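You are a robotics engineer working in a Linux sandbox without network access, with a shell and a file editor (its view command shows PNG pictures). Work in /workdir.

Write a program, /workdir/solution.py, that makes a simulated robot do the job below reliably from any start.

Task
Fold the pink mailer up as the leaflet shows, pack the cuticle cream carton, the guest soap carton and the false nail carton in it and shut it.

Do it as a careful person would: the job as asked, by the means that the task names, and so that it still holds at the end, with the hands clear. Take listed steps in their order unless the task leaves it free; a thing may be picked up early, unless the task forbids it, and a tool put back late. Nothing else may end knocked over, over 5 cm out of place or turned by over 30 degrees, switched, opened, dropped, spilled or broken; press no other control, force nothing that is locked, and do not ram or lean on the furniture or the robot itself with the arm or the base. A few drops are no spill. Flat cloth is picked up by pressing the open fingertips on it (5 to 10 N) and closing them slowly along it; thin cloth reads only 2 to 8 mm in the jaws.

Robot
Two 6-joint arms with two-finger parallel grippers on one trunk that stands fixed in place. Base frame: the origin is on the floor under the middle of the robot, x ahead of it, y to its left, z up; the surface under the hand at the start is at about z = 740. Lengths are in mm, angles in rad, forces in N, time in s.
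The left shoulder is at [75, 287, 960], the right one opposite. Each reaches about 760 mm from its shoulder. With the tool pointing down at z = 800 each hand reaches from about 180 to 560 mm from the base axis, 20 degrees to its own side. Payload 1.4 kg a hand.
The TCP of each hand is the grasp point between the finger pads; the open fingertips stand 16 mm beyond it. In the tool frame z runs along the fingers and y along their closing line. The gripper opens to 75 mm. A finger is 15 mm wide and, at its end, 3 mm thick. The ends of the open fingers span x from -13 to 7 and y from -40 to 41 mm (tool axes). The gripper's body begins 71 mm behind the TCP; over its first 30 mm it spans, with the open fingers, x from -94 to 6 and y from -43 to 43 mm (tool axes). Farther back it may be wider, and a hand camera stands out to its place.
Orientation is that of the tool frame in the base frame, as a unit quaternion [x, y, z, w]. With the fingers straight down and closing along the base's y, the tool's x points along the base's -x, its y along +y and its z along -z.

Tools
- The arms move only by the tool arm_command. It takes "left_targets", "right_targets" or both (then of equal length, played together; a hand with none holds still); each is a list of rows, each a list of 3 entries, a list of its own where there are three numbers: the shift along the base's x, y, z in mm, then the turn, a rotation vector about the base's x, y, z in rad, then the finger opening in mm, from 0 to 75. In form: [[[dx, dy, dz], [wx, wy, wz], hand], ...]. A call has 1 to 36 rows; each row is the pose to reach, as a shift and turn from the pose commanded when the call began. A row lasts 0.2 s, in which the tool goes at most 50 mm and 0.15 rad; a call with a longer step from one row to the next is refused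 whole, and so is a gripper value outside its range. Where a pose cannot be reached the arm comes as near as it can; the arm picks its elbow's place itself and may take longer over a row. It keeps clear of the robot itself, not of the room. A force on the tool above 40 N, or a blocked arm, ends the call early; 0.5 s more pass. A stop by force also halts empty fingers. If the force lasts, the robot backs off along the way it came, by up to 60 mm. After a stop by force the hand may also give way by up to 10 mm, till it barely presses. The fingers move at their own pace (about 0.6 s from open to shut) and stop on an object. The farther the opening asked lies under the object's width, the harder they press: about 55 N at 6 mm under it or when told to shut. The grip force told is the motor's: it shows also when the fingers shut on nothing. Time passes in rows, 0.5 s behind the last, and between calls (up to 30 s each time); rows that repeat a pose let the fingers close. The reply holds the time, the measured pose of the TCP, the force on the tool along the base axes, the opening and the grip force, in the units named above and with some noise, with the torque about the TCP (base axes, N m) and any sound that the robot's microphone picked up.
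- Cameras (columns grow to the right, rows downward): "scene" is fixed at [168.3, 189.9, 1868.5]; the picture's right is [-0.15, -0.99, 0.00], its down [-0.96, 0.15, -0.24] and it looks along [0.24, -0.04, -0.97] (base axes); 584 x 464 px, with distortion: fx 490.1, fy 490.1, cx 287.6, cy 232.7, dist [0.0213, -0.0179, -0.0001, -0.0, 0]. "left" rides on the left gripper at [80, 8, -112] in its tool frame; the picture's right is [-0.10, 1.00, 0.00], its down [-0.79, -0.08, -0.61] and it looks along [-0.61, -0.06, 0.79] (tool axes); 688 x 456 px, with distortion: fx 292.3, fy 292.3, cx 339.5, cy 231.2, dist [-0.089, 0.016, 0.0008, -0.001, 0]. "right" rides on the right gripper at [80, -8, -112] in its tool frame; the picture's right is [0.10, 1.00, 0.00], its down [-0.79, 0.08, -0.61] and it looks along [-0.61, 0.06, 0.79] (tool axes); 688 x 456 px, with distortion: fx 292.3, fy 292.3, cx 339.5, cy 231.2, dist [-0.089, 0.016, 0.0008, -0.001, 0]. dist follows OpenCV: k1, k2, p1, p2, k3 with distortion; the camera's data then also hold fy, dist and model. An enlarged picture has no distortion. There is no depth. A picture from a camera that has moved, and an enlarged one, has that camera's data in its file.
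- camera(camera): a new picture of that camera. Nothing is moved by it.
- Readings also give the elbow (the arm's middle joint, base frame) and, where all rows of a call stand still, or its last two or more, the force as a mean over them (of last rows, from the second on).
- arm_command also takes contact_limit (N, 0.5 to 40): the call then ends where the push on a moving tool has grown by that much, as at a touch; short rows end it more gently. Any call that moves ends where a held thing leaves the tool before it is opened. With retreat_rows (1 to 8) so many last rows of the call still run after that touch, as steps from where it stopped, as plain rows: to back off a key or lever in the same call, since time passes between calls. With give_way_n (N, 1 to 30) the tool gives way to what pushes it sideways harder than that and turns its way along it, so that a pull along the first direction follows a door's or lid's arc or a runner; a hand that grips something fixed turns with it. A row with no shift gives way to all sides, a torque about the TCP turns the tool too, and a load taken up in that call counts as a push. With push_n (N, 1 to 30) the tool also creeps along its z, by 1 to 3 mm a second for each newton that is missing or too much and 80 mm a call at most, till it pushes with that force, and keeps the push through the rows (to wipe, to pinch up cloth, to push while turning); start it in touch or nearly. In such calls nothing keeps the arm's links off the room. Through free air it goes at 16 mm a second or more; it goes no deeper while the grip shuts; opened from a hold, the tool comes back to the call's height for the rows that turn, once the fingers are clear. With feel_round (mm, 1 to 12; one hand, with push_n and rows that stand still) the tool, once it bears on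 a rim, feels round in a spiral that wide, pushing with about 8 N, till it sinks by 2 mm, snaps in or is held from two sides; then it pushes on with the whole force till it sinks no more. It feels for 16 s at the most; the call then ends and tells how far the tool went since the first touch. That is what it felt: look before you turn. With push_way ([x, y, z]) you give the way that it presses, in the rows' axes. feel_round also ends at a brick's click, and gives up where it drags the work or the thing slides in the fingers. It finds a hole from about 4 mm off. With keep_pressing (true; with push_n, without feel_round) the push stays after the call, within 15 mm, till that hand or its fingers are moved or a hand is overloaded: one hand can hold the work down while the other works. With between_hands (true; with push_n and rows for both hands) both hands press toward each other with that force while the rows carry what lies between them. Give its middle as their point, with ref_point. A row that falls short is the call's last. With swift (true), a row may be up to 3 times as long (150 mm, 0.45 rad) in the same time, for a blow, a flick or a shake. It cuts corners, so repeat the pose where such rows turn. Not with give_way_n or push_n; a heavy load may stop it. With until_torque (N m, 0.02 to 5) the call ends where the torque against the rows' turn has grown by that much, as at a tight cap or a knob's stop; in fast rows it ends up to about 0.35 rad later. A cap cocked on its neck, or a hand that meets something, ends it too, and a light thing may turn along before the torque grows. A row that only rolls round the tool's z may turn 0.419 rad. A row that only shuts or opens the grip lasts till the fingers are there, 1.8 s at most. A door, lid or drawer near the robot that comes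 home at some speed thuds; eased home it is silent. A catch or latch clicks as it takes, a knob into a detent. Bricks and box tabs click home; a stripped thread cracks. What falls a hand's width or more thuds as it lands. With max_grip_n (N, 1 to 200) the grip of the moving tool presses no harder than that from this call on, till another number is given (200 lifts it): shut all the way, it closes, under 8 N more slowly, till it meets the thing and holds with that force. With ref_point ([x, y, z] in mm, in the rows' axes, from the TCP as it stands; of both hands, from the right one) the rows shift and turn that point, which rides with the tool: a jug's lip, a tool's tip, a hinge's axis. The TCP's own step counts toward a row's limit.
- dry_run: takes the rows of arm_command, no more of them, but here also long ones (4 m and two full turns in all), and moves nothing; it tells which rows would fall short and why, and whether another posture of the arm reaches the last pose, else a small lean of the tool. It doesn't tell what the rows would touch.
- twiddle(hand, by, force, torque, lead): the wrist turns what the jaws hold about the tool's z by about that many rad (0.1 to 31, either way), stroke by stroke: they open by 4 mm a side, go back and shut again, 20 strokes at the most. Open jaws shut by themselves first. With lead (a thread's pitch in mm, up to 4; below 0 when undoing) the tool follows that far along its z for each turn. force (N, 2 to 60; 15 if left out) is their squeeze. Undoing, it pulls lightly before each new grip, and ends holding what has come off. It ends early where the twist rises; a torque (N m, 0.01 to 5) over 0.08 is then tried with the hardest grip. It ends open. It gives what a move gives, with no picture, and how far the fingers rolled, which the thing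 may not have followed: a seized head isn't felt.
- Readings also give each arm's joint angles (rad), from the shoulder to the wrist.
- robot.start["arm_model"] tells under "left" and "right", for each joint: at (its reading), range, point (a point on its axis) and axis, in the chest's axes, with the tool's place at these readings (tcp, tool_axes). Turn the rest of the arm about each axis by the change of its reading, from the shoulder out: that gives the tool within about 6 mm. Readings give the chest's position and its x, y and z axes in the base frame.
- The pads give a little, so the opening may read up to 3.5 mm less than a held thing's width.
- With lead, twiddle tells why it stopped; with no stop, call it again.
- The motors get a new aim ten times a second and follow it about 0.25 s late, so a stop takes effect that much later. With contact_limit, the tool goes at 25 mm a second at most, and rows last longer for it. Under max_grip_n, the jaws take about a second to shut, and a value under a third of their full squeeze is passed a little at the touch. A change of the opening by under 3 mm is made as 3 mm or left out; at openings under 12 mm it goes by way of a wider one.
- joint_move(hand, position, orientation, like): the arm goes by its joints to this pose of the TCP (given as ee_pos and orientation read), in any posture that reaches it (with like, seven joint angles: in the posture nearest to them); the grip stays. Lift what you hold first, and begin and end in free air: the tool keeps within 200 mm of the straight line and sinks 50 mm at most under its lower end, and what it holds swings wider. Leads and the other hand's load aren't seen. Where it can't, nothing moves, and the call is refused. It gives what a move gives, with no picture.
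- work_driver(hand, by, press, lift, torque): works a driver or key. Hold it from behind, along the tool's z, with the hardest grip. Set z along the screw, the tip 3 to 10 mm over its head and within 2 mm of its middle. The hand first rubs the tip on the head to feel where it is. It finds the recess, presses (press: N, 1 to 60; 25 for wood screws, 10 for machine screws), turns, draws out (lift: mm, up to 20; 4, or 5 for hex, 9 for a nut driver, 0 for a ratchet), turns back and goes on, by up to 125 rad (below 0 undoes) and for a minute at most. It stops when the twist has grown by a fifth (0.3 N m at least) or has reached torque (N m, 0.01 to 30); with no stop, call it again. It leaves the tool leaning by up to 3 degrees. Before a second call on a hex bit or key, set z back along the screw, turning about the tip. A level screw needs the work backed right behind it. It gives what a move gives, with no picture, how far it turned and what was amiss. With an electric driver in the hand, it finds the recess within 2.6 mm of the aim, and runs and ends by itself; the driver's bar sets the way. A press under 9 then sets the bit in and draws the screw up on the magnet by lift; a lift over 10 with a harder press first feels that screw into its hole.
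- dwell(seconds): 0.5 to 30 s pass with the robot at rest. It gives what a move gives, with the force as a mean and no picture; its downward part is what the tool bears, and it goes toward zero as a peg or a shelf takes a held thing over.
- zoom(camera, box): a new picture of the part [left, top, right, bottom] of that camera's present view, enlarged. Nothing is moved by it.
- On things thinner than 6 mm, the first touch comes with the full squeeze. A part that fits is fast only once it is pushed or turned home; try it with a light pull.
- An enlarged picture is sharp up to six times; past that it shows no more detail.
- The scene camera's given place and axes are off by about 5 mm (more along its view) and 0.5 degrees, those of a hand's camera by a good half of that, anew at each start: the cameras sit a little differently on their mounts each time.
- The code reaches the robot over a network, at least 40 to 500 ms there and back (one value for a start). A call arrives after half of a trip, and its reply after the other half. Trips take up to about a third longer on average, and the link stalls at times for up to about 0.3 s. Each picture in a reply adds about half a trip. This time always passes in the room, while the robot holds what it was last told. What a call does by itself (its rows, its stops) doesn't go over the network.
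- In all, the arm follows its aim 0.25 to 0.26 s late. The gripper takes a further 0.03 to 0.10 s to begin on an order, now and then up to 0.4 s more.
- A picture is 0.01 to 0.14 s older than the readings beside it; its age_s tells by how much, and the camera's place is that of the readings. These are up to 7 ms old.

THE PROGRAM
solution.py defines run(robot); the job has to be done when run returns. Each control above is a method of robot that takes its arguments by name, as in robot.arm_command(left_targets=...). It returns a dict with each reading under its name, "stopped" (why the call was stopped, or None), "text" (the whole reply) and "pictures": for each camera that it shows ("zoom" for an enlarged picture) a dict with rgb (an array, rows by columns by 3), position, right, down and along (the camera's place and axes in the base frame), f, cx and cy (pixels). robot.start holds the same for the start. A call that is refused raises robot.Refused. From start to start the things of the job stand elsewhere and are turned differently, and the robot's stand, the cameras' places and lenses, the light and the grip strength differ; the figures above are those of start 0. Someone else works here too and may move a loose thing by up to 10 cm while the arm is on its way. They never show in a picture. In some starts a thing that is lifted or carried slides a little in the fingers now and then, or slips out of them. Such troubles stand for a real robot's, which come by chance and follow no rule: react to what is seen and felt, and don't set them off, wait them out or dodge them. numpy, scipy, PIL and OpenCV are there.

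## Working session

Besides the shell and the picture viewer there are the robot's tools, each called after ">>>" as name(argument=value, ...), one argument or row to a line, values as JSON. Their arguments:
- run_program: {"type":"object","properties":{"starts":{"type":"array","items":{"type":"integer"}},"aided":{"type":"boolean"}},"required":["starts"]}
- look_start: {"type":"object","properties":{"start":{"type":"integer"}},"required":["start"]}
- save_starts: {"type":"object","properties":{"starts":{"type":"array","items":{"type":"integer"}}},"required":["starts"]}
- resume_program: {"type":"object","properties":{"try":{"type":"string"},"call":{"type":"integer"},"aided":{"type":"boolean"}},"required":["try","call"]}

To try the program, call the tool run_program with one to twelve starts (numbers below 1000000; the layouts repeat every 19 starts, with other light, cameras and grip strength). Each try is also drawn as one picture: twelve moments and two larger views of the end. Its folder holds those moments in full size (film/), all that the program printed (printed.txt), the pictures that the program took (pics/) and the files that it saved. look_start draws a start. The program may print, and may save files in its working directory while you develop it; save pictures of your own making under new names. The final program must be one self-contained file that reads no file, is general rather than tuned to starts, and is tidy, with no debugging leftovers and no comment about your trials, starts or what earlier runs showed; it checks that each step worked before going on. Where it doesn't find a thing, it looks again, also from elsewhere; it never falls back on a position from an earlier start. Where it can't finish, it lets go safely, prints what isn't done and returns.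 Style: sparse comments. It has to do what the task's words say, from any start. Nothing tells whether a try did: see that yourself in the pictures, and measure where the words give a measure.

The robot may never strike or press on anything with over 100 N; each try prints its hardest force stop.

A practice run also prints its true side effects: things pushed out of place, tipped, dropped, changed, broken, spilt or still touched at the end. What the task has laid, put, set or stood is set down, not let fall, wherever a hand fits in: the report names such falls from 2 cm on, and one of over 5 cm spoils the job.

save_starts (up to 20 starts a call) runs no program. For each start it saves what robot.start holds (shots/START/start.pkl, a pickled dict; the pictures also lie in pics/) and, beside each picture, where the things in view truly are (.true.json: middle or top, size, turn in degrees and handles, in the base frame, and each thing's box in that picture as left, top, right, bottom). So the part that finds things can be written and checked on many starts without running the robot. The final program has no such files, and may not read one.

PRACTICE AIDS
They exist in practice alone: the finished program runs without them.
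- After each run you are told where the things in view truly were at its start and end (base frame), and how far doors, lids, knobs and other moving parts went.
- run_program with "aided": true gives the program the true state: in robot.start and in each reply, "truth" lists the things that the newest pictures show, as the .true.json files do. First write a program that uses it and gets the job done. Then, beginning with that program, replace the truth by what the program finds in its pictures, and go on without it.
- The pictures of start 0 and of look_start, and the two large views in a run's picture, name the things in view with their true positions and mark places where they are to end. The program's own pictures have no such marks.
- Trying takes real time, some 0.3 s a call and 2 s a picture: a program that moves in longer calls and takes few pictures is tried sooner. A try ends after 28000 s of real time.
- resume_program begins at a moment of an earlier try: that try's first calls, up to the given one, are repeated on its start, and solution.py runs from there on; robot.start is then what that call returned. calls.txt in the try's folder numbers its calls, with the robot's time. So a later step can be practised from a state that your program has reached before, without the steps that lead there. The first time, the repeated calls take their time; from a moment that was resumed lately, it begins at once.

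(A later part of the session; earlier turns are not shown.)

```bash
cd /workdir && ls dev runs && cat dev/c0_base.py dev/c1_arm.py
```

```text
dev:
c0_base.py
c1_arm.py
c2_blank.py
c3_world.py
common.py
dbg.py
e1.py
e2.py
e3.py
e4.py
e5.py
e6.py
e7.py
e8.py
e9.py
lg.sh
lib0.py
mk.sh
model.py
mont.py
replay.py

runs:
002_start0
003_start0
004_start0
005_start0
006_start0
007_start0
008_start0
009_start0
010_start0
010_start16
011_start0
012_start0
013_start0
014_start0
015_start0
016_start0
017_start0
018_start0
import cv2
import numpy as np
from scipy.spatial.transform import Rotation as Rot

TABLE = 740.0
BOARD = 2.8
UP = np.array([0.0, 0.0, 1.0])
DOWN = np.diag([-1.0, 1.0, -1.0])


class Failed(Exception):
    """A step that could not be done."""


def vec(*values):
    return np.array(values, float)


def rv(rotvec):
    return Rot.from_rotvec(rotvec).as_matrix()


def rz(degrees):
    return rv([0, 0, np.radians(degrees)])


def log(R):
    return Rot.from_matrix(R).as_rotvec()


def heading(degrees):
    return rz(degrees)[:, 0]


def bearing(v):
    return np.degrees(np.arctan2(v[1], v[0]))


def wrap(degrees):
    return (degrees + 180) % 360 - 180


def hand(facing=0.0, ahead=0.0, left=0.0):
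    """A hand whose camera is opposite to `facing`, its fingertips swung ahead and to the left."""
    return rz(facing) @ rv([0, -np.radians(ahead), 0]) @ rv([np.radians(left), 0, 0]) @ DOWN


class Chain:
    """An arm's kinematics in closed form: a swivel, three pitch joints, a wrist swing and a roll."""

    def __init__(self, model, chest):
        joints = [0, 1, 3, 4, 5, 6]
        at, limits, point, axis = (np.array(model[k], float)[joints] for k in ('at', 'range', 'point', 'axis'))
        point, tcp = point + chest, np.add(model['tcp'], chest)
        R = Rot.from_matrix(np.transpose(model['tool_axes'])).as_matrix()
        self.foot = point[0] * (1, 1, 0)
        swivel = bearing(axis[1]) - 90
        radial = heading(swivel)
        wrist = point[5] + axis[5] * ((point[4] - point[5]) @ axis[5])
        self.tool = (tcp - wrist) @ R
        wrist_angles = Rot.from_matrix(rz(-swivel) @ R @ DOWN).as_euler('YXZ')
        plane = [(p - self.foot) @ radial - 1j * p[2] for p in (*point[1:4], wrist)]
        self.shoulder, self.links = plane[0], np.diff(plane)
        self.links[2] *= np.exp(-1j * wrist_angles[0])
        self.bend = np.angle(self.links[1] / self.links[0])
        self.zero = vec(np.radians(swivel), 0, 0, *wrist_angles)
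        sign = np.sign([axis[0, 2], 1, 1, 1, axis[4] @ radial, -axis[5] @ R[:, 2]])
        self.limits = np.sort(self.zero[:, None] + sign[:, None] * (limits - at[:, None]), axis=1)
        self.limits[2] = 0.3 - self.bend, 2.98 - at[2]

    def fk(self, q):
        """Tool position and rotation, and a point on and the direction of each joint axis."""
        pitch = np.cumsum(q[1:4])
        plane = self.shoulder + np.cumsum([0, *(self.links * np.exp(1j * pitch))])
        swivel = rz(np.degrees(q[0]))
        points = self.foot + np.outer(plane.real, swivel[:, 0]) - np.outer(plane.imag, UP)
        R = swivel @ Rot.from_euler('YXZ', [pitch[2], q[4], q[5]]).as_matrix() @ DOWN
        swing = swivel[:, 0] * np.cos(pitch[2]) - UP * np.sin(pitch[2])
        axes = np.array([UP, *[swivel[:, 1]] * 3, swing, -R[:, 2]])
        return points[3] + R @ self.tool, R, np.array([self.foot, *points, points[3]]), axes

    def ik(self, p, R):
        wrist = p - R @ self.tool - self.foot
        swivel = bearing(wrist)
        pitch, swing, roll = Rot.from_matrix(rz(-swivel) @ R @ DOWN).as_euler('YXZ')
        span = np.hypot(*wrist[:2]) - 1j * wrist[2] - self.shoulder - self.links[2] * np.exp(1j * pitch)
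        a, b = abs(self.links[:2])
        elbow = np.arccos(np.clip((abs(span) ** 2 - a * a - b * b) / (2 * a * b), -1, 1)) - self.bend
        upper = np.angle(span / (self.links[0] + self.links[1] * np.exp(1j * elbow)))
        return vec(np.radians(swivel), upper, elbow, pitch - upper - elbow, swing, roll)

    def slack(self, q):
        return min((q - self.limits[:, 0]).min(), (self.limits[:, 1] - q).min())


class Pose:
    """Where a fingertip is to be: finger 0 is the middle, +1 and -1 the pads on either side."""

    def __init__(self, tip, R, grip=0.0, finger=0, force=(0, 0, 0)):
        self.tip, self.R, self.grip, self.finger = np.array(tip, float), R, grip, finger
        self.force = np.array(force, float)

    @property
    def offset(self):
        return vec(0, self.finger * self.grip / 2, 18)

    @property
    def tcp(self):
        return self.tip - self.R @ self.offset

    def resting(self):
        """Raised so that the fingertip's lowest corner is at the height given for the tip."""
        sides = [self.finger * 3, 0] if self.finger else [-3 - self.grip / 2, 3 + self.grip / 2]
        return self.but(-UP * min(self.R[2] @ (x, y, 0) for x in (-4, 6) for y in sides))

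    def but(self, shift=(0, 0, 0), **changes):
        return Pose(**{**vars(self), 'tip': self.tip + shift, **changes})

    def toward(self, other, share):
        def mix(a, b):
            return a + (b - a) * share
        return Pose(mix(self.tip, other.tip), rv(log(other.R @ self.R.T) * share) @ self.R,
                    mix(self.grip, other.grip), mix(self.finger, other.finger), mix(self.force, other.force))


class Arm:
    """One arm with the errors of its readings: joint zeros, sag, the base's place and the camera's."""

    GIVE = 1e-3 / vec(330, 330, 330, 17, 11.5, 11.5)
    FLEX = 1e-3 / 1100
    FRICTION = np.radians([0.12, 0.15, 0.15, 0.33, 0.33, 0.4])
    PLAY = np.radians(0.08)
    SPREAD = np.r_[np.radians([1, 1, 1, 2.5, 1.5, 2.5]), [1e-5] * 2, np.radians([0.8] * 3), [8] * 3,
                   np.radians([0.4] * 3), [2.5] * 3]

    def __init__(self, name, start):
        self.name = name
        self.chain = Chain(start['arm_model'][name], vec(*start['chest position']).round(-1))
        self.error = np.zeros(len(self.SPREAD))
        self.lead = np.zeros(6)
        self.read(start)
        self.let_rest()
        self.goal = self.now(Pose(UP, DOWN, self.opening))

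    def read(self, reply):
        self.p = vec(*reply[self.name + '_ee_pos'])
        self.R = Rot.from_quat(reply[self.name + '_orientation']).as_matrix()
        self.opening = reply[self.name + '_opening']
        self.felt = vec(*reply[self.name + '_contact_force'])
        self.q = self.chain.ik(self.p, self.R)

    def let_rest(self):
        """With nothing touched, the reading tells what the motors were last told."""
        self.told = self.chain.fk(self.q + self.lead)[:2]

    def levers(self, q):
        p, _, points, _ = self.chain.fk(q)
        return (p - points[1:3]) @ heading(np.degrees(q[0])) - 300

    def true(self, q):
        q = q + self.error[:6] + self.PLAY * -self.lead / self.FRICTION
        q[1:3] += self.error[6:8] * self.levers(q)
        p, R = self.chain.fk(q)[:2]
        base, pivot = rv(self.error[8:11]), self.chain.foot + UP * 900
        return base @ (p - pivot) + pivot + self.error[11:14], base @ R

    def twists(self, eye, eye_axes):
        """How each error turns and shifts the hand's camera."""
        _, _, points, axes = self.chain.fk(self.q)
        turn = np.r_[axes, axes[1:3] * self.levers(self.q)[:, None], np.eye(3), np.zeros((3, 3)),
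                     eye_axes.T, np.zeros((3, 3))]
        about = np.r_[points, points[1:3], [self.chain.foot + UP * 900] * 6, [eye] * 6]
        shift = np.cross(about, turn)
        shift[11:14], shift[17:20] = np.eye(3), eye_axes.T
        return np.c_[turn, shift]

    def eye(self, p, R):
        """The true place of the camera that is read at p, R."""
        tcp, tool = self.true(self.q)
        fix = tool @ self.R.T
        return tcp + fix @ (p - self.p + R @ self.error[17:20]), fix @ R @ rv(self.error[14:17])

    def now(self, like=None):
        """The true present pose, told by the same fingertip as the goal."""
        like = like or self.goal
        p, R = self.true(self.q - self.FLEX * self.torque(self.q, like))
        return like.but(tip=p + R @ like.offset, R=R, force=(0, 0, 0))

    def torque(self, q, pose):
        p, R, points, axes = self.chain.fk(q)
        return np.cross(axes, p + R @ pose.offset - points) @ pose.force

    def joints(self, pose):
        p, R = pose.tcp, pose.R
        for _ in range(3):
            q = self.chain.ik(p, R)
            true_p, true_R = self.true(q)
            p, R = p + pose.tcp - true_p, pose.R @ true_R.T @ R
        return self.chain.ik(p, R)

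    def reaches(self, *poses, slack=0.03):
        return all(self.chain.slack(self.joints(pose)) > slack for pose in poses)

    def rows(self, poses):
        """Rows that lead the soft joints through the poses, ahead by their friction and the force."""
        out = []
        (p0, R0), before = self.told, self.joints(self.goal)
        for pose in poses:
            q = self.joints(pose)
            self.lead = np.clip(self.lead + 3 * (q - before), -self.FRICTION, self.FRICTION)
            before = q
            p, R = self.told = self.chain.fk(q + self.lead + (self.GIVE + self.FLEX) * self.torque(q, pose))[:2]
            out.append([(p - p0).tolist(), log(R @ R0.T).tolist(), float(np.clip(pose.grip, 0, 75))])
        self.goal = poses[-1]
        return out


class Arms:
    """Both arms, moved in true coordinates."""

    def __init__(self, robot):
        self.robot = robot
        self.left, self.right = Arm('left', robot.start), Arm('right', robot.start)

    def call(self, control, **arguments):
        reply = getattr(self.robot, control)(**arguments)
        if 'left_ee_pos' in reply:
            self.left.read(reply)
            self.right.read(reply)
        return reply

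    def move(self, paths, speed=35.0, **options):
        """Plays {arm: poses}, speed in mm a row; False if the robot cut it short."""
        steps = {}
        for arm, path in paths.items():
            steps[arm], at = [], arm.goal
            for pose in path:
                n = int(np.ceil(max(np.linalg.norm(pose.tcp - at.tcp) / speed,
                                    np.linalg.norm(log(pose.R @ at.R.T)) / min(0.11, 0.015 * speed),
                                    np.linalg.norm(pose.force - at.force) / 3, 0.5)))
                steps[arm] += [at.toward(pose, (i + 1) / n) for i in range(n)]
                at = pose
            if not arm.reaches(*steps[arm], slack=0):
                raise Failed(f'the {arm.name} hand cannot reach {pose.tip.round()}')
        count = max(map(len, steps.values()))
        for first in range(0, count, 36):
            rows = range(first, min(count, first + 36))
            targets = {arm.name + '_targets': arm.rows([poses[min(i, len(poses) - 1)] for i in rows])
                       for arm, poses in steps.items()}
            reply = self.call('arm_command', **targets, **options)
            if reply['stopped'] or 'out of reach' in reply['text']:
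                print('CUT', reply['stopped'], [l for l in reply['text'].split('\n') if 'reach' in l])
                for arm in steps:
                    arm.let_rest()
                    arm.goal = arm.now()
                return False
        return True

    def swing(self, goals):
        """Takes the hands to their goals by turning each joint evenly."""
        paths = {}
        for arm, goal in goals.items():
            a, b = arm.joints(arm.goal), arm.joints(goal)
            between = np.linspace(a, b, int(abs(b - a).max() / 0.09) + 2)[1:-1]
            paths[arm] = [goal.but(tip=p + R @ goal.offset, R=R) for p, R in map(arm.true, between)] + [goal]
        return self.move(paths, 45)

    def settle(self, *arms, within=0.8):
        """Brings hands that touch nothing onto their goals."""
        for _ in range(5):
            off = {arm: [arm.goal] * 2 for arm in arms if np.linalg.norm(arm.now().tip - arm.goal.tip) > within}
            if not off:
                break
            for arm in off:
                arm.let_rest()
                arm.goal = arm.now()
            self.move(off)

    def press(self, arm, pose, newtons):
        """Sets the fingertips down where the pose says and presses; gives the height they found."""
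        self.move({arm: [pose.but(UP * 12)]})
        self.settle(arm)
        self.move({arm: [pose.but(UP * 2), pose.but(UP, force=-UP * newtons)]}, 6)
        for _ in range(4):
            sink = arm.now().tip[2] - arm.goal.tip[2]
            if abs(sink) < 0.6:
                break
            self.move({arm: [arm.goal.but(UP * sink)]})
        return arm.goal.tip[2] - pose.tip[2]

    def release(self, arm, shift):
        at = arm.now()
        self.move({arm: [at, at.but(shift)]}, 20)

    def insist(self, arm, way):
        """Pushes on along a way until the fingertip has got as far as its goal."""
        target = arm.goal.tip
        for _ in range(4):
            short = (target - arm.now().tip) @ way
            if short < 0.7 or (arm.goal.tip - target) @ way > 20:
                break
            self.move({arm: [arm.goal.but(way * min(short, 8))]})
        return short
```

```bash
cd /workdir && cat dev/c2_blank.py dev/c3_world.py
```

```text
def _blank():
    """The panels as they lie flat: x runs toward the lid, y to the left."""
    def mirrored(half):
        return half + [(x, -y) for x, y in half[::-1]]

    out = [('floor', None, None, None, mirrored([(-51.5, 88.3), (51.5, 88.3)]), ()),
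           ('front', 'floor', (-51.5, 0), (0, 1), mirrored([(-113.6, 85), (-51.5, 85)]), (3,)),
           ('back', 'floor', (51.5, 0), (0, -1), mirrored([(51.5, 85), (114.7, 85)]), ()),
           ('lid', 'back', (114.7, 0), (0, -1), mirrored([(114.7, 77), (214.2, 77)]), ()),
           ('flap', 'lid', (214.2, 0), (0, -1),
            mirrored([(214.2, 71.8), (250, 71.8), (257, 70), (263, 66), (268, 59), (270.5, 50)]),
            range(11))]
    ear = [(54.5, 85), (53.5, 127.5), (57.5, 131), (96, 131), (110.4, 105.7), (112, 85)]
    wing = [(117.5, 77), (119.5, 86), (123.5, 95), (132, 107.5), (144, 119), (159.5, 130),
            (187.5, 130), (207.5, 77)]
    for s, side in ((1, 'L'), (-1, 'R')):
        for name, parent, hinge, outline, free in (
                ('fear', 'front', 85, [(-x, y) for x, y in ear], range(5)),
                ('bear', 'back', 85, ear, range(5)),
                ('wing', 'lid', 77, wing, range(7)),
                ('outer', 'floor', 88.3, [(-52.5, 88.3), (-52.5, 151.4), (52.5, 151.4), (52.5, 88.3)], (0, 2)),
                ('top', 'outer' + side, 151.4, [(-48.6, 151.4), (-48.6, 158), (48.6, 158), (48.6, 151.4)], (0, 2)),
                ('inner', 'top' + side, 158, [(-48.5, 158), (-45.3, 218.4), (45.3, 218.4), (48.5, 158)], range(3))):
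            out.append((name + side, parent, (0, s * hinge), (s, 0), [(x, s * y) for x, y in outline], free))
    return out


class Blank:
    """The mailer as stiff panels on hinges."""

    def __init__(self):
        panels = _blank()
        self.names = [p[0] for p in panels]
        self.index = {n: i for i, n in enumerate(self.names)}
        self.parent = [self.index.get(p[1]) for p in panels]
        self.pivot = np.array([[*(p[2] or (0, 0)), 0] for p in panels], float)
        self.axis = np.array([[*(p[3] or (0, 0)), 0] for p in panels], float)
        self.outline = [np.array(p[4], float) for p in panels]
        self.chain = np.zeros((len(panels), len(panels)), bool)
        self.borders = []
        points = []
        for i, poly in enumerate(self.outline):
            j = i
            while j:
                self.chain[i, j] = True
                j = self.parent[j]
            step = np.roll(poly, -1, 0) - poly
            normal = step[:, ::-1] * (1, -1) / np.linalg.norm(step, axis=1)[:, None]
            normal *= np.sign(((poly - poly.mean(0)) * normal).sum(1))[:, None]
            self.borders.append((normal, (poly * normal).sum(1)))
            for k in panels[i][5]:
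                n = max(1, round(np.linalg.norm(step[k]) / 5))
                for t in (np.arange(n) + 0.5) / n:
                    p = poly[k] + t * step[k]
                    notch = self.names[i] == 'front' and abs(p[1]) < 15
                    tab = self.names[i].startswith('inner') and abs(p[0]) < 12
                    if not notch and not tab:
                        points.append((i, *p, 0, *normal[k], 0))
        for s in (1, -1):
            for x in (-6, 0, 6):
                points += [(0, x, s * 78.7, 0, 0, s, 0), (0, x, s * 84, 0, 0, -s, 0)]
            points += [(0, 10.5, s * 81.3, 0, -1, 0, 0), (0, -10.5, s * 81.3, 0, 1, 0, 0)]
        points = np.array(points, float)
        self.owner, self.points, self.outward = points[:, 0].astype(int), points[:, 1:4], points[:, 4:]

    def frames(self, place, angles):
        """Rotation and shift of each panel from flat coordinates to the base frame."""
        turns = Rot.from_rotvec(self.axis * np.radians(angles)[:, None]).as_matrix()
        R = np.empty_like(turns)
        t = np.empty((len(turns), 3))
        R[0], t[0] = rz(place[2]), (place[0], place[1], TABLE + BOARD / 2)
        for i, j in enumerate(self.parent[1:], 1):
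            R[i] = R[j] @ turns[i]
            t[i] = t[j] + (R[j] - R[i]) @ self.pivot[i]
        return R, t

    def hits(self, R, t, eye, points, grow=0.0):
        """For each panel and point, the share of the way from eye to point where the sight line crosses it."""
        out = np.full((len(R), len(points)), np.inf)
        for i, (normal, offset) in enumerate(self.borders):
            e, d = (eye - t[i]) @ R[i], (points - eye) @ R[i]
            k = -e[2] / np.where(abs(d[:, 2]) < 1e-9, 1e-9, d[:, 2])
            inside = ((e[:2] + k[:, None] * d[:, :2]) @ normal.T - offset).max(1) < grow
            out[i] = np.where(inside & (k > 0), k, np.inf)
        return out


BLANK = Blank()


class View:
    """A picture with its camera; R holds the picture's right, down and along as columns."""

    def __init__(self, picture):
        self.rgb = np.asarray(picture['rgb'], np.float32)
        self.p = np.array(picture['position'], float)
        self.R = Rot.from_matrix(np.array([picture[k] for k in ('right', 'down', 'along')], float).T).as_matrix()
        self.f = np.array([picture['f'], picture.get('fy', picture['f'])], float)
        self.c = np.array([picture['cx'], picture['cy']], float)
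        self.dist = np.array(picture.get('dist', np.zeros(5)), float)
        self.size = np.array(self.rgb.shape[1::-1])
        light = self.rgb.sum(2)
        bright = light > np.percentile(light, 40)
        tint = self.rgb[bright] / light[bright, None]
        grey = np.median(tint[tint[:, 0] - tint[:, 1] <= np.percentile(tint[:, 0] - tint[:, 1], 30)], axis=0)
        self.rgb = self.rgb / (3 * grey).astype(np.float32)
        self.light = self.rgb.mean(2)
        self.white = np.percentile(self.light, 85)
        self.red = self.rgb[..., 0] - self.rgb[..., 1]

    def project(self, points, p=None, R=None):
        q = (points - (self.p if p is None else p)) @ (self.R if R is None else R)
        x = q[..., :2] / np.maximum(q[..., 2:], 1e-3)
        r2 = np.minimum((x ** 2).sum(-1, keepdims=True), 3.0)
        k1, k2, p1, p2, k3 = self.dist
        uv = x * (1 + r2 * (k1 + r2 * (k2 + r2 * k3)) + 2 * (x @ (p2, p1))[..., None]) + r2 * (p2, p1)
        return np.clip(uv * self.f + self.c, -5000, 5000)

    def inside(self, uv, border=2):
        return ((uv > border) & (uv < self.size - 1 - border)).all(-1)

    @staticmethod
    def sample(image, uv):
        uv = uv.astype(np.float32)
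        return cv2.remap(image, uv[..., 0], uv[..., 1], cv2.INTER_LINEAR, borderMode=cv2.BORDER_REPLICATE)

    def rim(self, R, t):
        """The visible points of the cut edges, with their outward directions in the picture."""
        own = BLANK.owner
        points = np.einsum('nij,nj->ni', R[own], BLANK.points) + t[own]
        outward, normal = np.einsum('nij,nj->ni', R[own], BLANK.outward), R[own, :, 2]
        sight = self.p - points
        reach = np.linalg.norm(sight, axis=1)
        facing = (sight * normal).sum(1) / reach
        points = points + normal * (np.sign(facing) * BOARD / 2)[:, None]
        uv = self.project(points)
        along = self.project(points + np.cross(normal, outward)) - uv
        across = along[:, ::-1] * (1, -1) / (np.linalg.norm(along, axis=1)[:, None] + 1e-9)
        across *= np.sign(((self.project(points + outward) - uv) * across).sum(1))[:, None]
        k = BLANK.hits(R, t, self.p, points - outward, 1.0)
        k[own, np.arange(len(own))] = np.inf
        seen = ((1 - k.min(0)) * reach < 1.0) & (abs(facing) > 0.12) & self.inside(uv, 3)
        seen &= (-sight @ self.R[:, 2] > 0.5 * reach) & (points[:, 2] > TABLE + 0.5)
        return own[seen], points[seen], uv[seen], across[seen]

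    def edges(self, uv, across, span):
        """How far outward the nearest step from pink to not pink lies; nan where there is none."""
        s = np.arange(-span - 2, span + 2.01, 0.5)
        line = uv[:, None] + across[:, None] * s[:, None]
        side = across[:, None, ::-1] * (1, -1)
        red = sum(self.sample(self.red, line + d * side) for d in (-1.5, 0, 1.5)) / 3
        light = self.sample(self.light, line)
        fall = red[:, 2:-6] + red[:, 1:-7] - red[:, 6:-2] - red[:, 7:-1]
        inner, outer = red[:, :-8] / (light[:, :-8] + 5), red[:, 8:] / (light[:, 8:] + 5)
        peak = (fall >= np.roll(fall, 1, 1)) & (fall > np.roll(fall, -1, 1))
        peak &= (inner > 0.2) & (fall > 0.5 * red[:, :-8]) & (outer < 0.8 * inner)
        peak &= (light[:, 8:] > 0.5 * light[:, :-8]) & (light[:, :-8] > 0.25 * self.white) & self.inside(line[:, 4:-4])
        peak[:, [0, -1]] = False
        s = s[4:-4]
        j = np.where(peak, abs(s), np.inf).argmin(1).clip(1, len(s) - 2)
        n = np.arange(len(j))
        a, b, c = fall[n, j - 1], fall[n, j], fall[n, j + 1]
        return np.where(peak[n, j], s[j] + 0.25 * (a - c) / np.minimum(a - 2 * b + c, -1e-6), np.nan)


class World:
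    """What is known of the mailer and of the cameras' errors, as one Gaussian estimate."""

    def __init__(self, arms):
        self.arms = arms
        n = len(Arm.SPREAD)
        self.slots = {'place': slice(0, 3), 'angles': slice(3, 20), 'scene': slice(20, 26),
                      'left': slice(26, 26 + n), 'right': slice(26 + n, 26 + 2 * n)}
        self.x = np.zeros(26 + 2 * n)
        self.C = np.diag(np.r_[[1e3] * 3, [0] * 17, np.radians([0.5] * 3), [6] * 3, Arm.SPREAD, Arm.SPREAD] ** 2)
        self.place, self.angles = self.x[self.slots['place']], self.x[self.slots['angles']]
        for arm in (arms.left, arms.right):
            arm.error = self.x[self.slots[arm.name]]

    def frames(self):
        return BLANK.frames(self.place, self.angles)

    def point(self, x, y, z=0.0):
        """From the mailer's axes, z above the table, to the base frame."""
        return vec(*self.place[:2], TABLE) + rz(self.place[2]) @ (x, y, z)

    def on(self, panel, x, y, z=0.0, **angles):
        """A point of a panel, given as it lies flat, with some hinges at other angles."""
        bent = self.angles.copy()
        for name, angle in angles.items():
            bent[BLANK.index[name]] = angle
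        R, t = BLANK.frames(self.place, bent)
        return R[BLANK.index[panel]] @ (x, y, z) + t[BLANK.index[panel]]

    def hand(self, facing=0.0, ahead=0.0, left=0.0):
        return hand(self.place[2] + facing, ahead, left)

    def along(self, x, y, z=0.0):
        return rz(self.place[2]) @ (x, y, z)

    def expect(self, spread, **angles):
        for name, angle in angles.items():
            self.angles[BLANK.index[name]] = angle
        self.doubt(**dict.fromkeys(angles, spread))

    def doubt(self, mm=0.0, **angles):
        """Forgets what a push may have changed."""
        self.C[range(3), range(3)] += vec(mm, mm, mm / 2) ** 2
        for name, spread in angles.items():
            i = 3 + BLANK.index[name]
            self.C[i, i] += spread ** 2

    def view(self, camera, box=None):
        reply = self.arms.call('zoom', camera=camera, box=box) if box else self.arms.call('camera', camera=camera)
        view = View(reply['pictures']['zoom' if box else camera])
        view.camera, view.told = camera, (view.p, view.R)
        self.aim(view)
        return view

    def aim(self, view, jitter=np.zeros(6)):
        """Puts the view's camera where it truly is; gives the twists of the errors behind that."""
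        twists = np.zeros((len(self.x) + 6, 6))
        slot = self.slots[view.camera]
        if view.camera == 'scene':
            p, R = view.told[0] + self.x[slot][3:], rv(self.x[slot][:3]) @ view.told[1]
            about = p
        else:
            arm = getattr(self.arms, view.camera)
            p, R = arm.eye(*view.told)
            twists[slot], about = arm.twists(p, R), arm.p
        twists[-6:] = np.block([[np.eye(3), np.cross(about, np.eye(3))], [np.zeros((3, 3)), np.eye(3)]])
        if view.camera == 'scene':
            twists[slot] = twists[-6:]
        view.p, view.R = about + rv(jitter[:3]) @ (p - about) + jitter[3:], rv(jitter[:3]) @ R
        return twists

    def slopes(self, view, twists, R, t, own, points, across):
        """How far each edge point moves across its edge in the picture for each unknown."""
        uv = view.project(points)
        pull = np.stack([((view.project(points + step) - uv) * across).sum(1) for step in np.eye(3)], 1)
        wrench = np.c_[np.cross(points, pull), pull]
        J = -wrench @ twists.T
        axes = np.radians(np.r_[[UP], np.einsum('nij,nj->ni', R, BLANK.axis)])
        pivots = np.r_[t[:1], np.einsum('nij,nj->ni', R, BLANK.pivot) + t]
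        J[:, :2] = pull[:, :2]
        J[:, 2:20] = wrench @ np.c_[axes, np.cross(pivots, axes)].T
        J[:, 3:20] *= BLANK.chain[own]
        return J

    def fit(self, view):
        """Moves the estimate onto the edges seen; gives the share of the predicted edges that were found."""
        n = len(self.x)
        noise = np.r_[np.radians([0.12] * 3), [0.5] * 3] * (0.1 if view.camera == 'scene' else 1)
        prior, C0 = np.r_[self.x, np.zeros(6)], np.diag(np.r_[np.zeros(n), noise ** 2])
        C0[:n, :n] = self.C
        x, C = prior, C0
        for shrink in (1, 0.7, 0.45, 0.3, 0.2, 0.1, 0, 0):
            twists = self.aim(view, x[n:])
            R, t = self.frames()
            own, points, uv, across = view.rim(R, t)
            if len(own) < 12:
                break
            J = self.slopes(view, twists, R, t, own, points, across)
            reach = np.clip(3 * shrink * np.sqrt((J @ C0 * J).sum(1)), 3, 40)
            miss = view.edges(uv, across, reach.max())
            found = abs(miss) < reach
            J, miss, scale = J[found], miss[found], reach[found] / 5
            target, left = miss + J @ (x - prior), miss
            for _ in range(4):
                weight = 1 / (1 + (left / scale) ** 2) / (1.5 * scale) ** 2
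                C = np.linalg.solve(np.eye(n + 6) + C0 @ (J.T * weight) @ J, C0)
                step = C @ (J.T @ (weight * target))
                left = target - J @ step
            x = prior + step
            self.x[:] = x[:n]
        else:
            share = (abs(left) < 1.2).sum() / len(own)
            self.last = (share, len(own), np.median(abs(left)) if len(left) else 9, x[n:])
            if share > 0.3:
                self.C = (C + C.T)[:n, :n] / 2
                self.aim(view, x[n:])
                return share
        self.x[:] = prior[:n]
        self.aim(view)
        return 0.0

    def find_flat(self):
        """Looks for the flat blank anywhere on the table."""
        view, cell = self.view('scene'), 4.0
        x, y = np.meshgrid(np.arange(-200, 1100, cell), np.arange(-700, 1000, cell))
        uv = view.project(np.stack([x, y, np.full_like(x, TABLE)], -1))
        red, light = view.sample(view.red, uv), view.sample(view.light, uv)
        pink = ((red > 0.2 * light) & (light > 0.4 * view.white) & view.inside(uv)).astype(np.float32)
        best = (0, None)
        for yaw in range(-180, 180, 3):
            shape = np.zeros((161, 161), np.float32)
            for poly in BLANK.outline:
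                cv2.fillPoly(shape, [np.int32(poly @ rz(yaw)[:2, :2].T / cell + 80.5)], 1)
            shape = 2 * shape - cv2.dilate(shape, np.ones((11, 11)))
            _, score, _, (i, j) = cv2.minMaxLoc(cv2.matchTemplate(pink, shape, cv2.TM_CCORR))
            best = max(best, (score / (shape > 0).sum(), (x[j + 80, i + 80], y[j + 80, i + 80], yaw)))
        if best[0] < 0.4:
            return 0.0
        self.place[:] = best[1]
        self.C[:3], self.C[:, :3] = 0, 0
        self.doubt(15)
        return self.fit(view)
```

```bash
cd /workdir && cat dev/common.py dev/dbg.py dev/mk.sh dev/lg.sh dev/e9.py; cat dev/mont.py
```

```text
PARK = {'left': Pose((230, 600, 930), hand(60), 75), 'right': Pose((290, -420, 930), hand(-25), 75)}
def peek(w, arm, pose):
    w.arms.swing({arm: pose}); w.arms.move({arm: [pose]})
    s = w.fit(w.view(arm.name))
    if s < 0.45: print('peek', arm.name, 'share %.2f n %d mad %.2f' % w.last[:3])
    arm.goal = arm.now(); arm.let_rest()
def cal_left(w):
    c = w.point(0, 0)
    for d, h in (((30, 0, 200), (0, 0, 0)), ((30, 30, 110), (-50, 10, 0)), ((20, 0, 100), (40, 10, 0)), ((60, 0, 90), (0, 25, -25)), ((30, -60, 80), (-20, 10, 30)),
                 ((-30, 0, 70), (-80, 0, 20)), ((0, 60, 70), (70, 0, -20)), ((80, 0, 70), (-10, 20, 0))):
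        peek(w, w.arms.left, Pose(c + d, hand(*h), 0))
def cal_right(w):
    c = w.point(0, 0); R = w.arms.right
    for d, h in (((0, -140, 150), (60, 15, 0)), ((0, -60, 100), (30, 15, 20)), ((0, -60, 100), (100, 20, -20)), ((0, 0, 90), (60, 35, 0)), ((-40, -100, 70), (0, 0, 30)), ((20, -30, 80), (130, 5, -35))):
        p = Pose(c + d, hand(*h), 0)
        if R.reaches(p): peek(w, R, p)
        else: print('no reach', d, h)
def unit(v): return v / np.linalg.norm(v)
def go(w, arm, pose, high=0):
    A = w.arms
    if high:
        A.move({arm: [arm.goal.but(tip=(*arm.goal.tip[:2], max(arm.goal.tip[2], TABLE + high)))]})
        A.swing({arm: pose.but(tip=(*pose.tip[:2], max(pose.tip[2], TABLE + high)))}); A.move({arm: [pose]})
    else: A.swing({arm: pose})
def overview(w):
    L = w.arms.left
    go(w, L, Pose(w.point(20, 0, 170), hand(0), 75)); old = w.place.copy(); w.find_flat(); s = w.fit(w.view('left')); print('   flat at', '%.2f' % s, w.place)
    L.goal = L.now()
def shift(w, to):
    A, L = w.arms, w.arms.left
    d = np.r_[np.subtract(to, w.place[:2]), 0]
    on = Pose(w.point(0, 0, BOARD), hand(0), 0)
    go(w, L, on.but(UP * 40)); A.press(L, on, 7); start = L.now().tip
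    pull = L.goal.force + unit(d) * 3.5
    A.move({L: [L.goal.but(force=pull), L.goal.but(tip=start + d, force=pull)]}, 10); A.insist(L, unit(d))
    A.release(L, UP * 50)
def turn(w, by):
    A, L = w.arms, w.arms.left
    s = np.sign(by); c = w.point(50, -70); p = w.point(s * (46 + 6), 200); R = w.hand(by * -0.5)
    n = w.along(-s, 0)
    on = Pose(p - n * 10, R, 0)
    go(w, L, on.but(UP * 40)); h = A.press(L, on, 3)
    path = [L.goal.but(tip=c + rz(a) @ (p - c) + UP * h, R=rz(a) @ R, force=rz(a) @ n * 2.5 - UP * 2.5) for a in np.linspace(0, by, 8)]
    A.move({L: path}, 8); show(w, 'turned', L)
    A.release(L, UP * 50 - rz(by) @ n * 8)
def tell(w, name=None, rad=230):
    f = zoomat(w, w.point(30, 0, 40), rad, name)
    print('   TRUE', angles(f))
def see(w, arm, name=None):
    r = w.arms.call('camera', camera=arm); f = truth_of(r)
    if name: cv2.imwrite(name + '.png', np.ascontiguousarray(r['pictures'][arm]['rgb'][:, :, ::-1]))
    print('   TRUE', angles(f))
def prepare(robot, site=(380, 260, -20)):
    A = Arms(robot); w = World(A); L, R = A.left, A.right
    A.swing({L: PARK['left'], R: PARK['right']})
    w.find_flat(); cal_left(w)
    for _ in range(3):
        if abs(w.place[2] - site[2]) > 2: turn(w, site[2] - w.place[2]); overview(w)
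    for _ in range(3):
        if np.linalg.norm(w.place[:2] - site[:2]) > 6: shift(w, site[:2]); overview(w)
    go(w, L, PARK['left']); cal_right(w)
    print('prepared')
    return A, w, L, R
def pry(w, arm, panel, edge, inward, R, finger, bends, push=2.5, high=120):
    A = w.arms; n = w.along(*inward)
    on = Pose(w.point(*edge) - n * 5, R, 75, finger).resting()
    go(w, arm, on.but(UP * 40), high); A.press(arm, on, 3); show(w, 'on', arm)
    lift = UP * (arm.goal.tip[2] - TABLE - BOARD / 2)
    at = arm.goal.but(tip=w.on(panel, *edge) + lift, force=n * push)
    for dz in (-1, -0.3, 0.4, 1.1):
        A.move({arm: [at.but(UP * dz)] * 2}); show(w, 'slide', arm)
        if (arm.now().tip - at.tip) @ n > -1: break
    path = []
    for share in (0.01, 0.03, 0.1, 0.2, 0.4, 0.6, 0.8, 1):
        b = {k: v * share for k, v in bends.items()}
        p = w.on(panel, *edge, **b)
        path.append(at.but(tip=p + lift, force=(w.on(panel, *np.add(edge, inward), **b) - p) * push))
    A.move({arm: path}, 8); show(w, 'lifted', arm)
import pickle, time
np.set_printoptions(precision=1, suppress=True, linewidth=200)
TRUTH = {}
PICS = []


def truth_of(reply):
    fresh = []
    for t in reply.get('truth') or []:
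        if 'top' not in t:
            n = t['name'].replace('pink mailer ', '')
            TRUTH[n] = t
            fresh.append(n)
    return fresh


SHORT = {'front wall': 'front', 'back wall': 'back', 'lid': 'lid', 'tuck flap': 'flap'}
for _s, _S in (('left', 'L'), ('right', 'R')):
    SHORT.update({_s + ' front ear': 'fear' + _S, _s + ' back ear': 'bear' + _S, _s + ' lid wing': 'wing' + _S,
                  _s + ' outer wall': 'outer' + _S, _s + ' wall top': 'top' + _S, _s + ' inner wall': 'inner' + _S})


def snap(w, cam, name, box=None):
    r = w.arms.call('zoom', camera=cam, box=box) if box else w.arms.call('camera', camera=cam)
    p = r['pictures']['zoom' if box else cam]
    fresh = truth_of(r)
    if name:
        cv2.imwrite(name + '.png', np.ascontiguousarray(p['rgb'][:, :, ::-1]))
    if cam == 'scene' and not box:
        w.scene = View(p)
    return fresh


def zoomat(w, P, rad, name=None):
    if not hasattr(w, 'scene'):
        snap(w, 'scene', None)
    u, v = w.scene.project(np.array(P, float))
    k = w.scene.f[0] * rad / np.linalg.norm(P - w.scene.p)
    return snap(w, 'scene', name, [int(max(0, u - k * 1.26)), int(max(0, v - k)), int(min(584, u + k * 1.26)), int(min(464, v + k))])


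def angles(fresh):
    m = TRUTH.get('pink mailer', {})
    return f"{m.get('centre')} yaw {m.get('yaw', 0) + 90} tilt {m.get('tilt')} | " + ' '.join(
        SHORT.get(n, n) + '=%.0f' % TRUTH[n]['now'] for n in sorted(fresh) if abs(TRUTH[n].get('now', 0)) >= 0.5)


def show(w, tag, *arms):
    for a in arms:
        n = a.now()
        loc = (n.tip - w.point(0, 0)) @ rz(w.place[2])
        print(tag, a.name[0], 'tip', loc, 'err', (n.tip - a.goal.tip) @ rz(w.place[2]), 'F', a.felt @ rz(w.place[2]), 'g', a.opening)


#!/bin/bash
# mk.sh exp [run call]
cd /workdir; cat dev/c[0-9]_*.py dev/dbg.py dev/common.py dev/$1.py dev/replay.py > solution.py
if [ -n "$2" ]; then echo "RESUME=('$2',$3)" >> solution.py; else echo "RESUME=()" >> solution.py; fi
python3 -m py_compile solution.py
#!/bin/bash
# lg.sh [from_call]: log of the newest run
d=$(ls -dt /workdir/runs/*/ | head -1); echo $d
awk -v n=${1:-0} '{ if (match($0,/^\[[0-9]+\]/)) c=substr($0,2,RLENGTH-2)+0; if (c>=n) print }' $d/log.txt | cut -c1-220; tail -5 $d/printed.txt 2>/dev/null | cut -c1-200
def run(robot):
    A, w, L, R = prepare(robot)
    hold = Pose(w.point(-20, -50, BOARD), w.hand(80, 32, -15), 0).resting()
    go(w, R, hold.but(UP * 40)); print('h', A.press(R, hold, 16)); show(w, 'hold', R)
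    first = True
    for lean, push, speed, dwell in ((18, 2.5, 3, 3), (18, 4.5, 8, 0), (18, 4.5, 8, 3), (8, 2.5, 8, 3), (8, 4.5, 8, 3), (8, 4.5, 20, 3), (0, 4.5, 8, 3), (30, 4.5, 8, 3), (18, 2.5, 8, 3)):
        panel, edge, arm = 'flap', (232, 71.8), L; n = w.along(0, -1)
        on = Pose(w.point(*edge) - n * 5, w.hand(0, 28, -lean), 75, 1).resting()
        go(w, arm, on.but(UP * 70), 120 if first else 0); first = False
        A.move({L: [L.goal]}); w.doubt(4); s = w.fit(w.view('left')); L.goal = L.now()
        n = w.along(0, -1); on = Pose(w.point(*edge) - n * 5, w.hand(0, 28, -lean), 75, 1).resting()
        A.press(arm, on, 3)
        lift = UP * (arm.goal.tip[2] - TABLE - BOARD / 2)
        at = arm.goal.but(tip=w.on(panel, *edge) + lift, force=n * push)
        A.move({arm: [at.but(UP * -1)] * 2 + [at] * dwell}); y0 = (L.now().tip - at.tip) @ n
        A.move({arm: [at.but(tip=w.on(panel, *edge, back=8, lid=4) + lift)]}, speed); y1 = (L.now().tip - at.tip) @ n
        f = zoomat(w, w.point(200, -20, 0), 90)
        print(lean, push, speed, dwell, 'yaw %.1f s %.2f y %.1f %.1f' % (w.place[2], s, y0, y1), angles(f))
        A.release(L, -n * 15 + UP * 10)
import sys,cv2,numpy as np,glob,os
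# usage: mont.py dir cols width names...
d=sys.argv[1]; cols=int(sys.argv[2]); W=int(sys.argv[3]); fs=[]
for n in sys.argv[4:]: fs+=sorted(glob.glob(os.path.join(d,n+'.png')))
ims=[]
for f in fs:
    im=cv2.imread(f); H=int(W*0.73); k=min(W/im.shape[1],H/im.shape[0]); im=cv2.resize(im,None,fx=k,fy=k,interpolation=cv2.INTER_AREA if k<1 else cv2.INTER_CUBIC)
    o=np.zeros((H,W,3),np.uint8); o[:im.shape[0],:im.shape[1]]=im[:H,:W]; cv2.putText(o,os.path.basename(f)[:-4],(4,16),0,0.55,(0,255,0),2); ims.append(o)
while len(ims)%cols: ims.append(ims[0]*0)
cv2.imwrite('/workdir/tmp/a.png',np.vstack([np.hstack(ims[i:i+cols]) for i in range(0,len(ims),cols)]))
```

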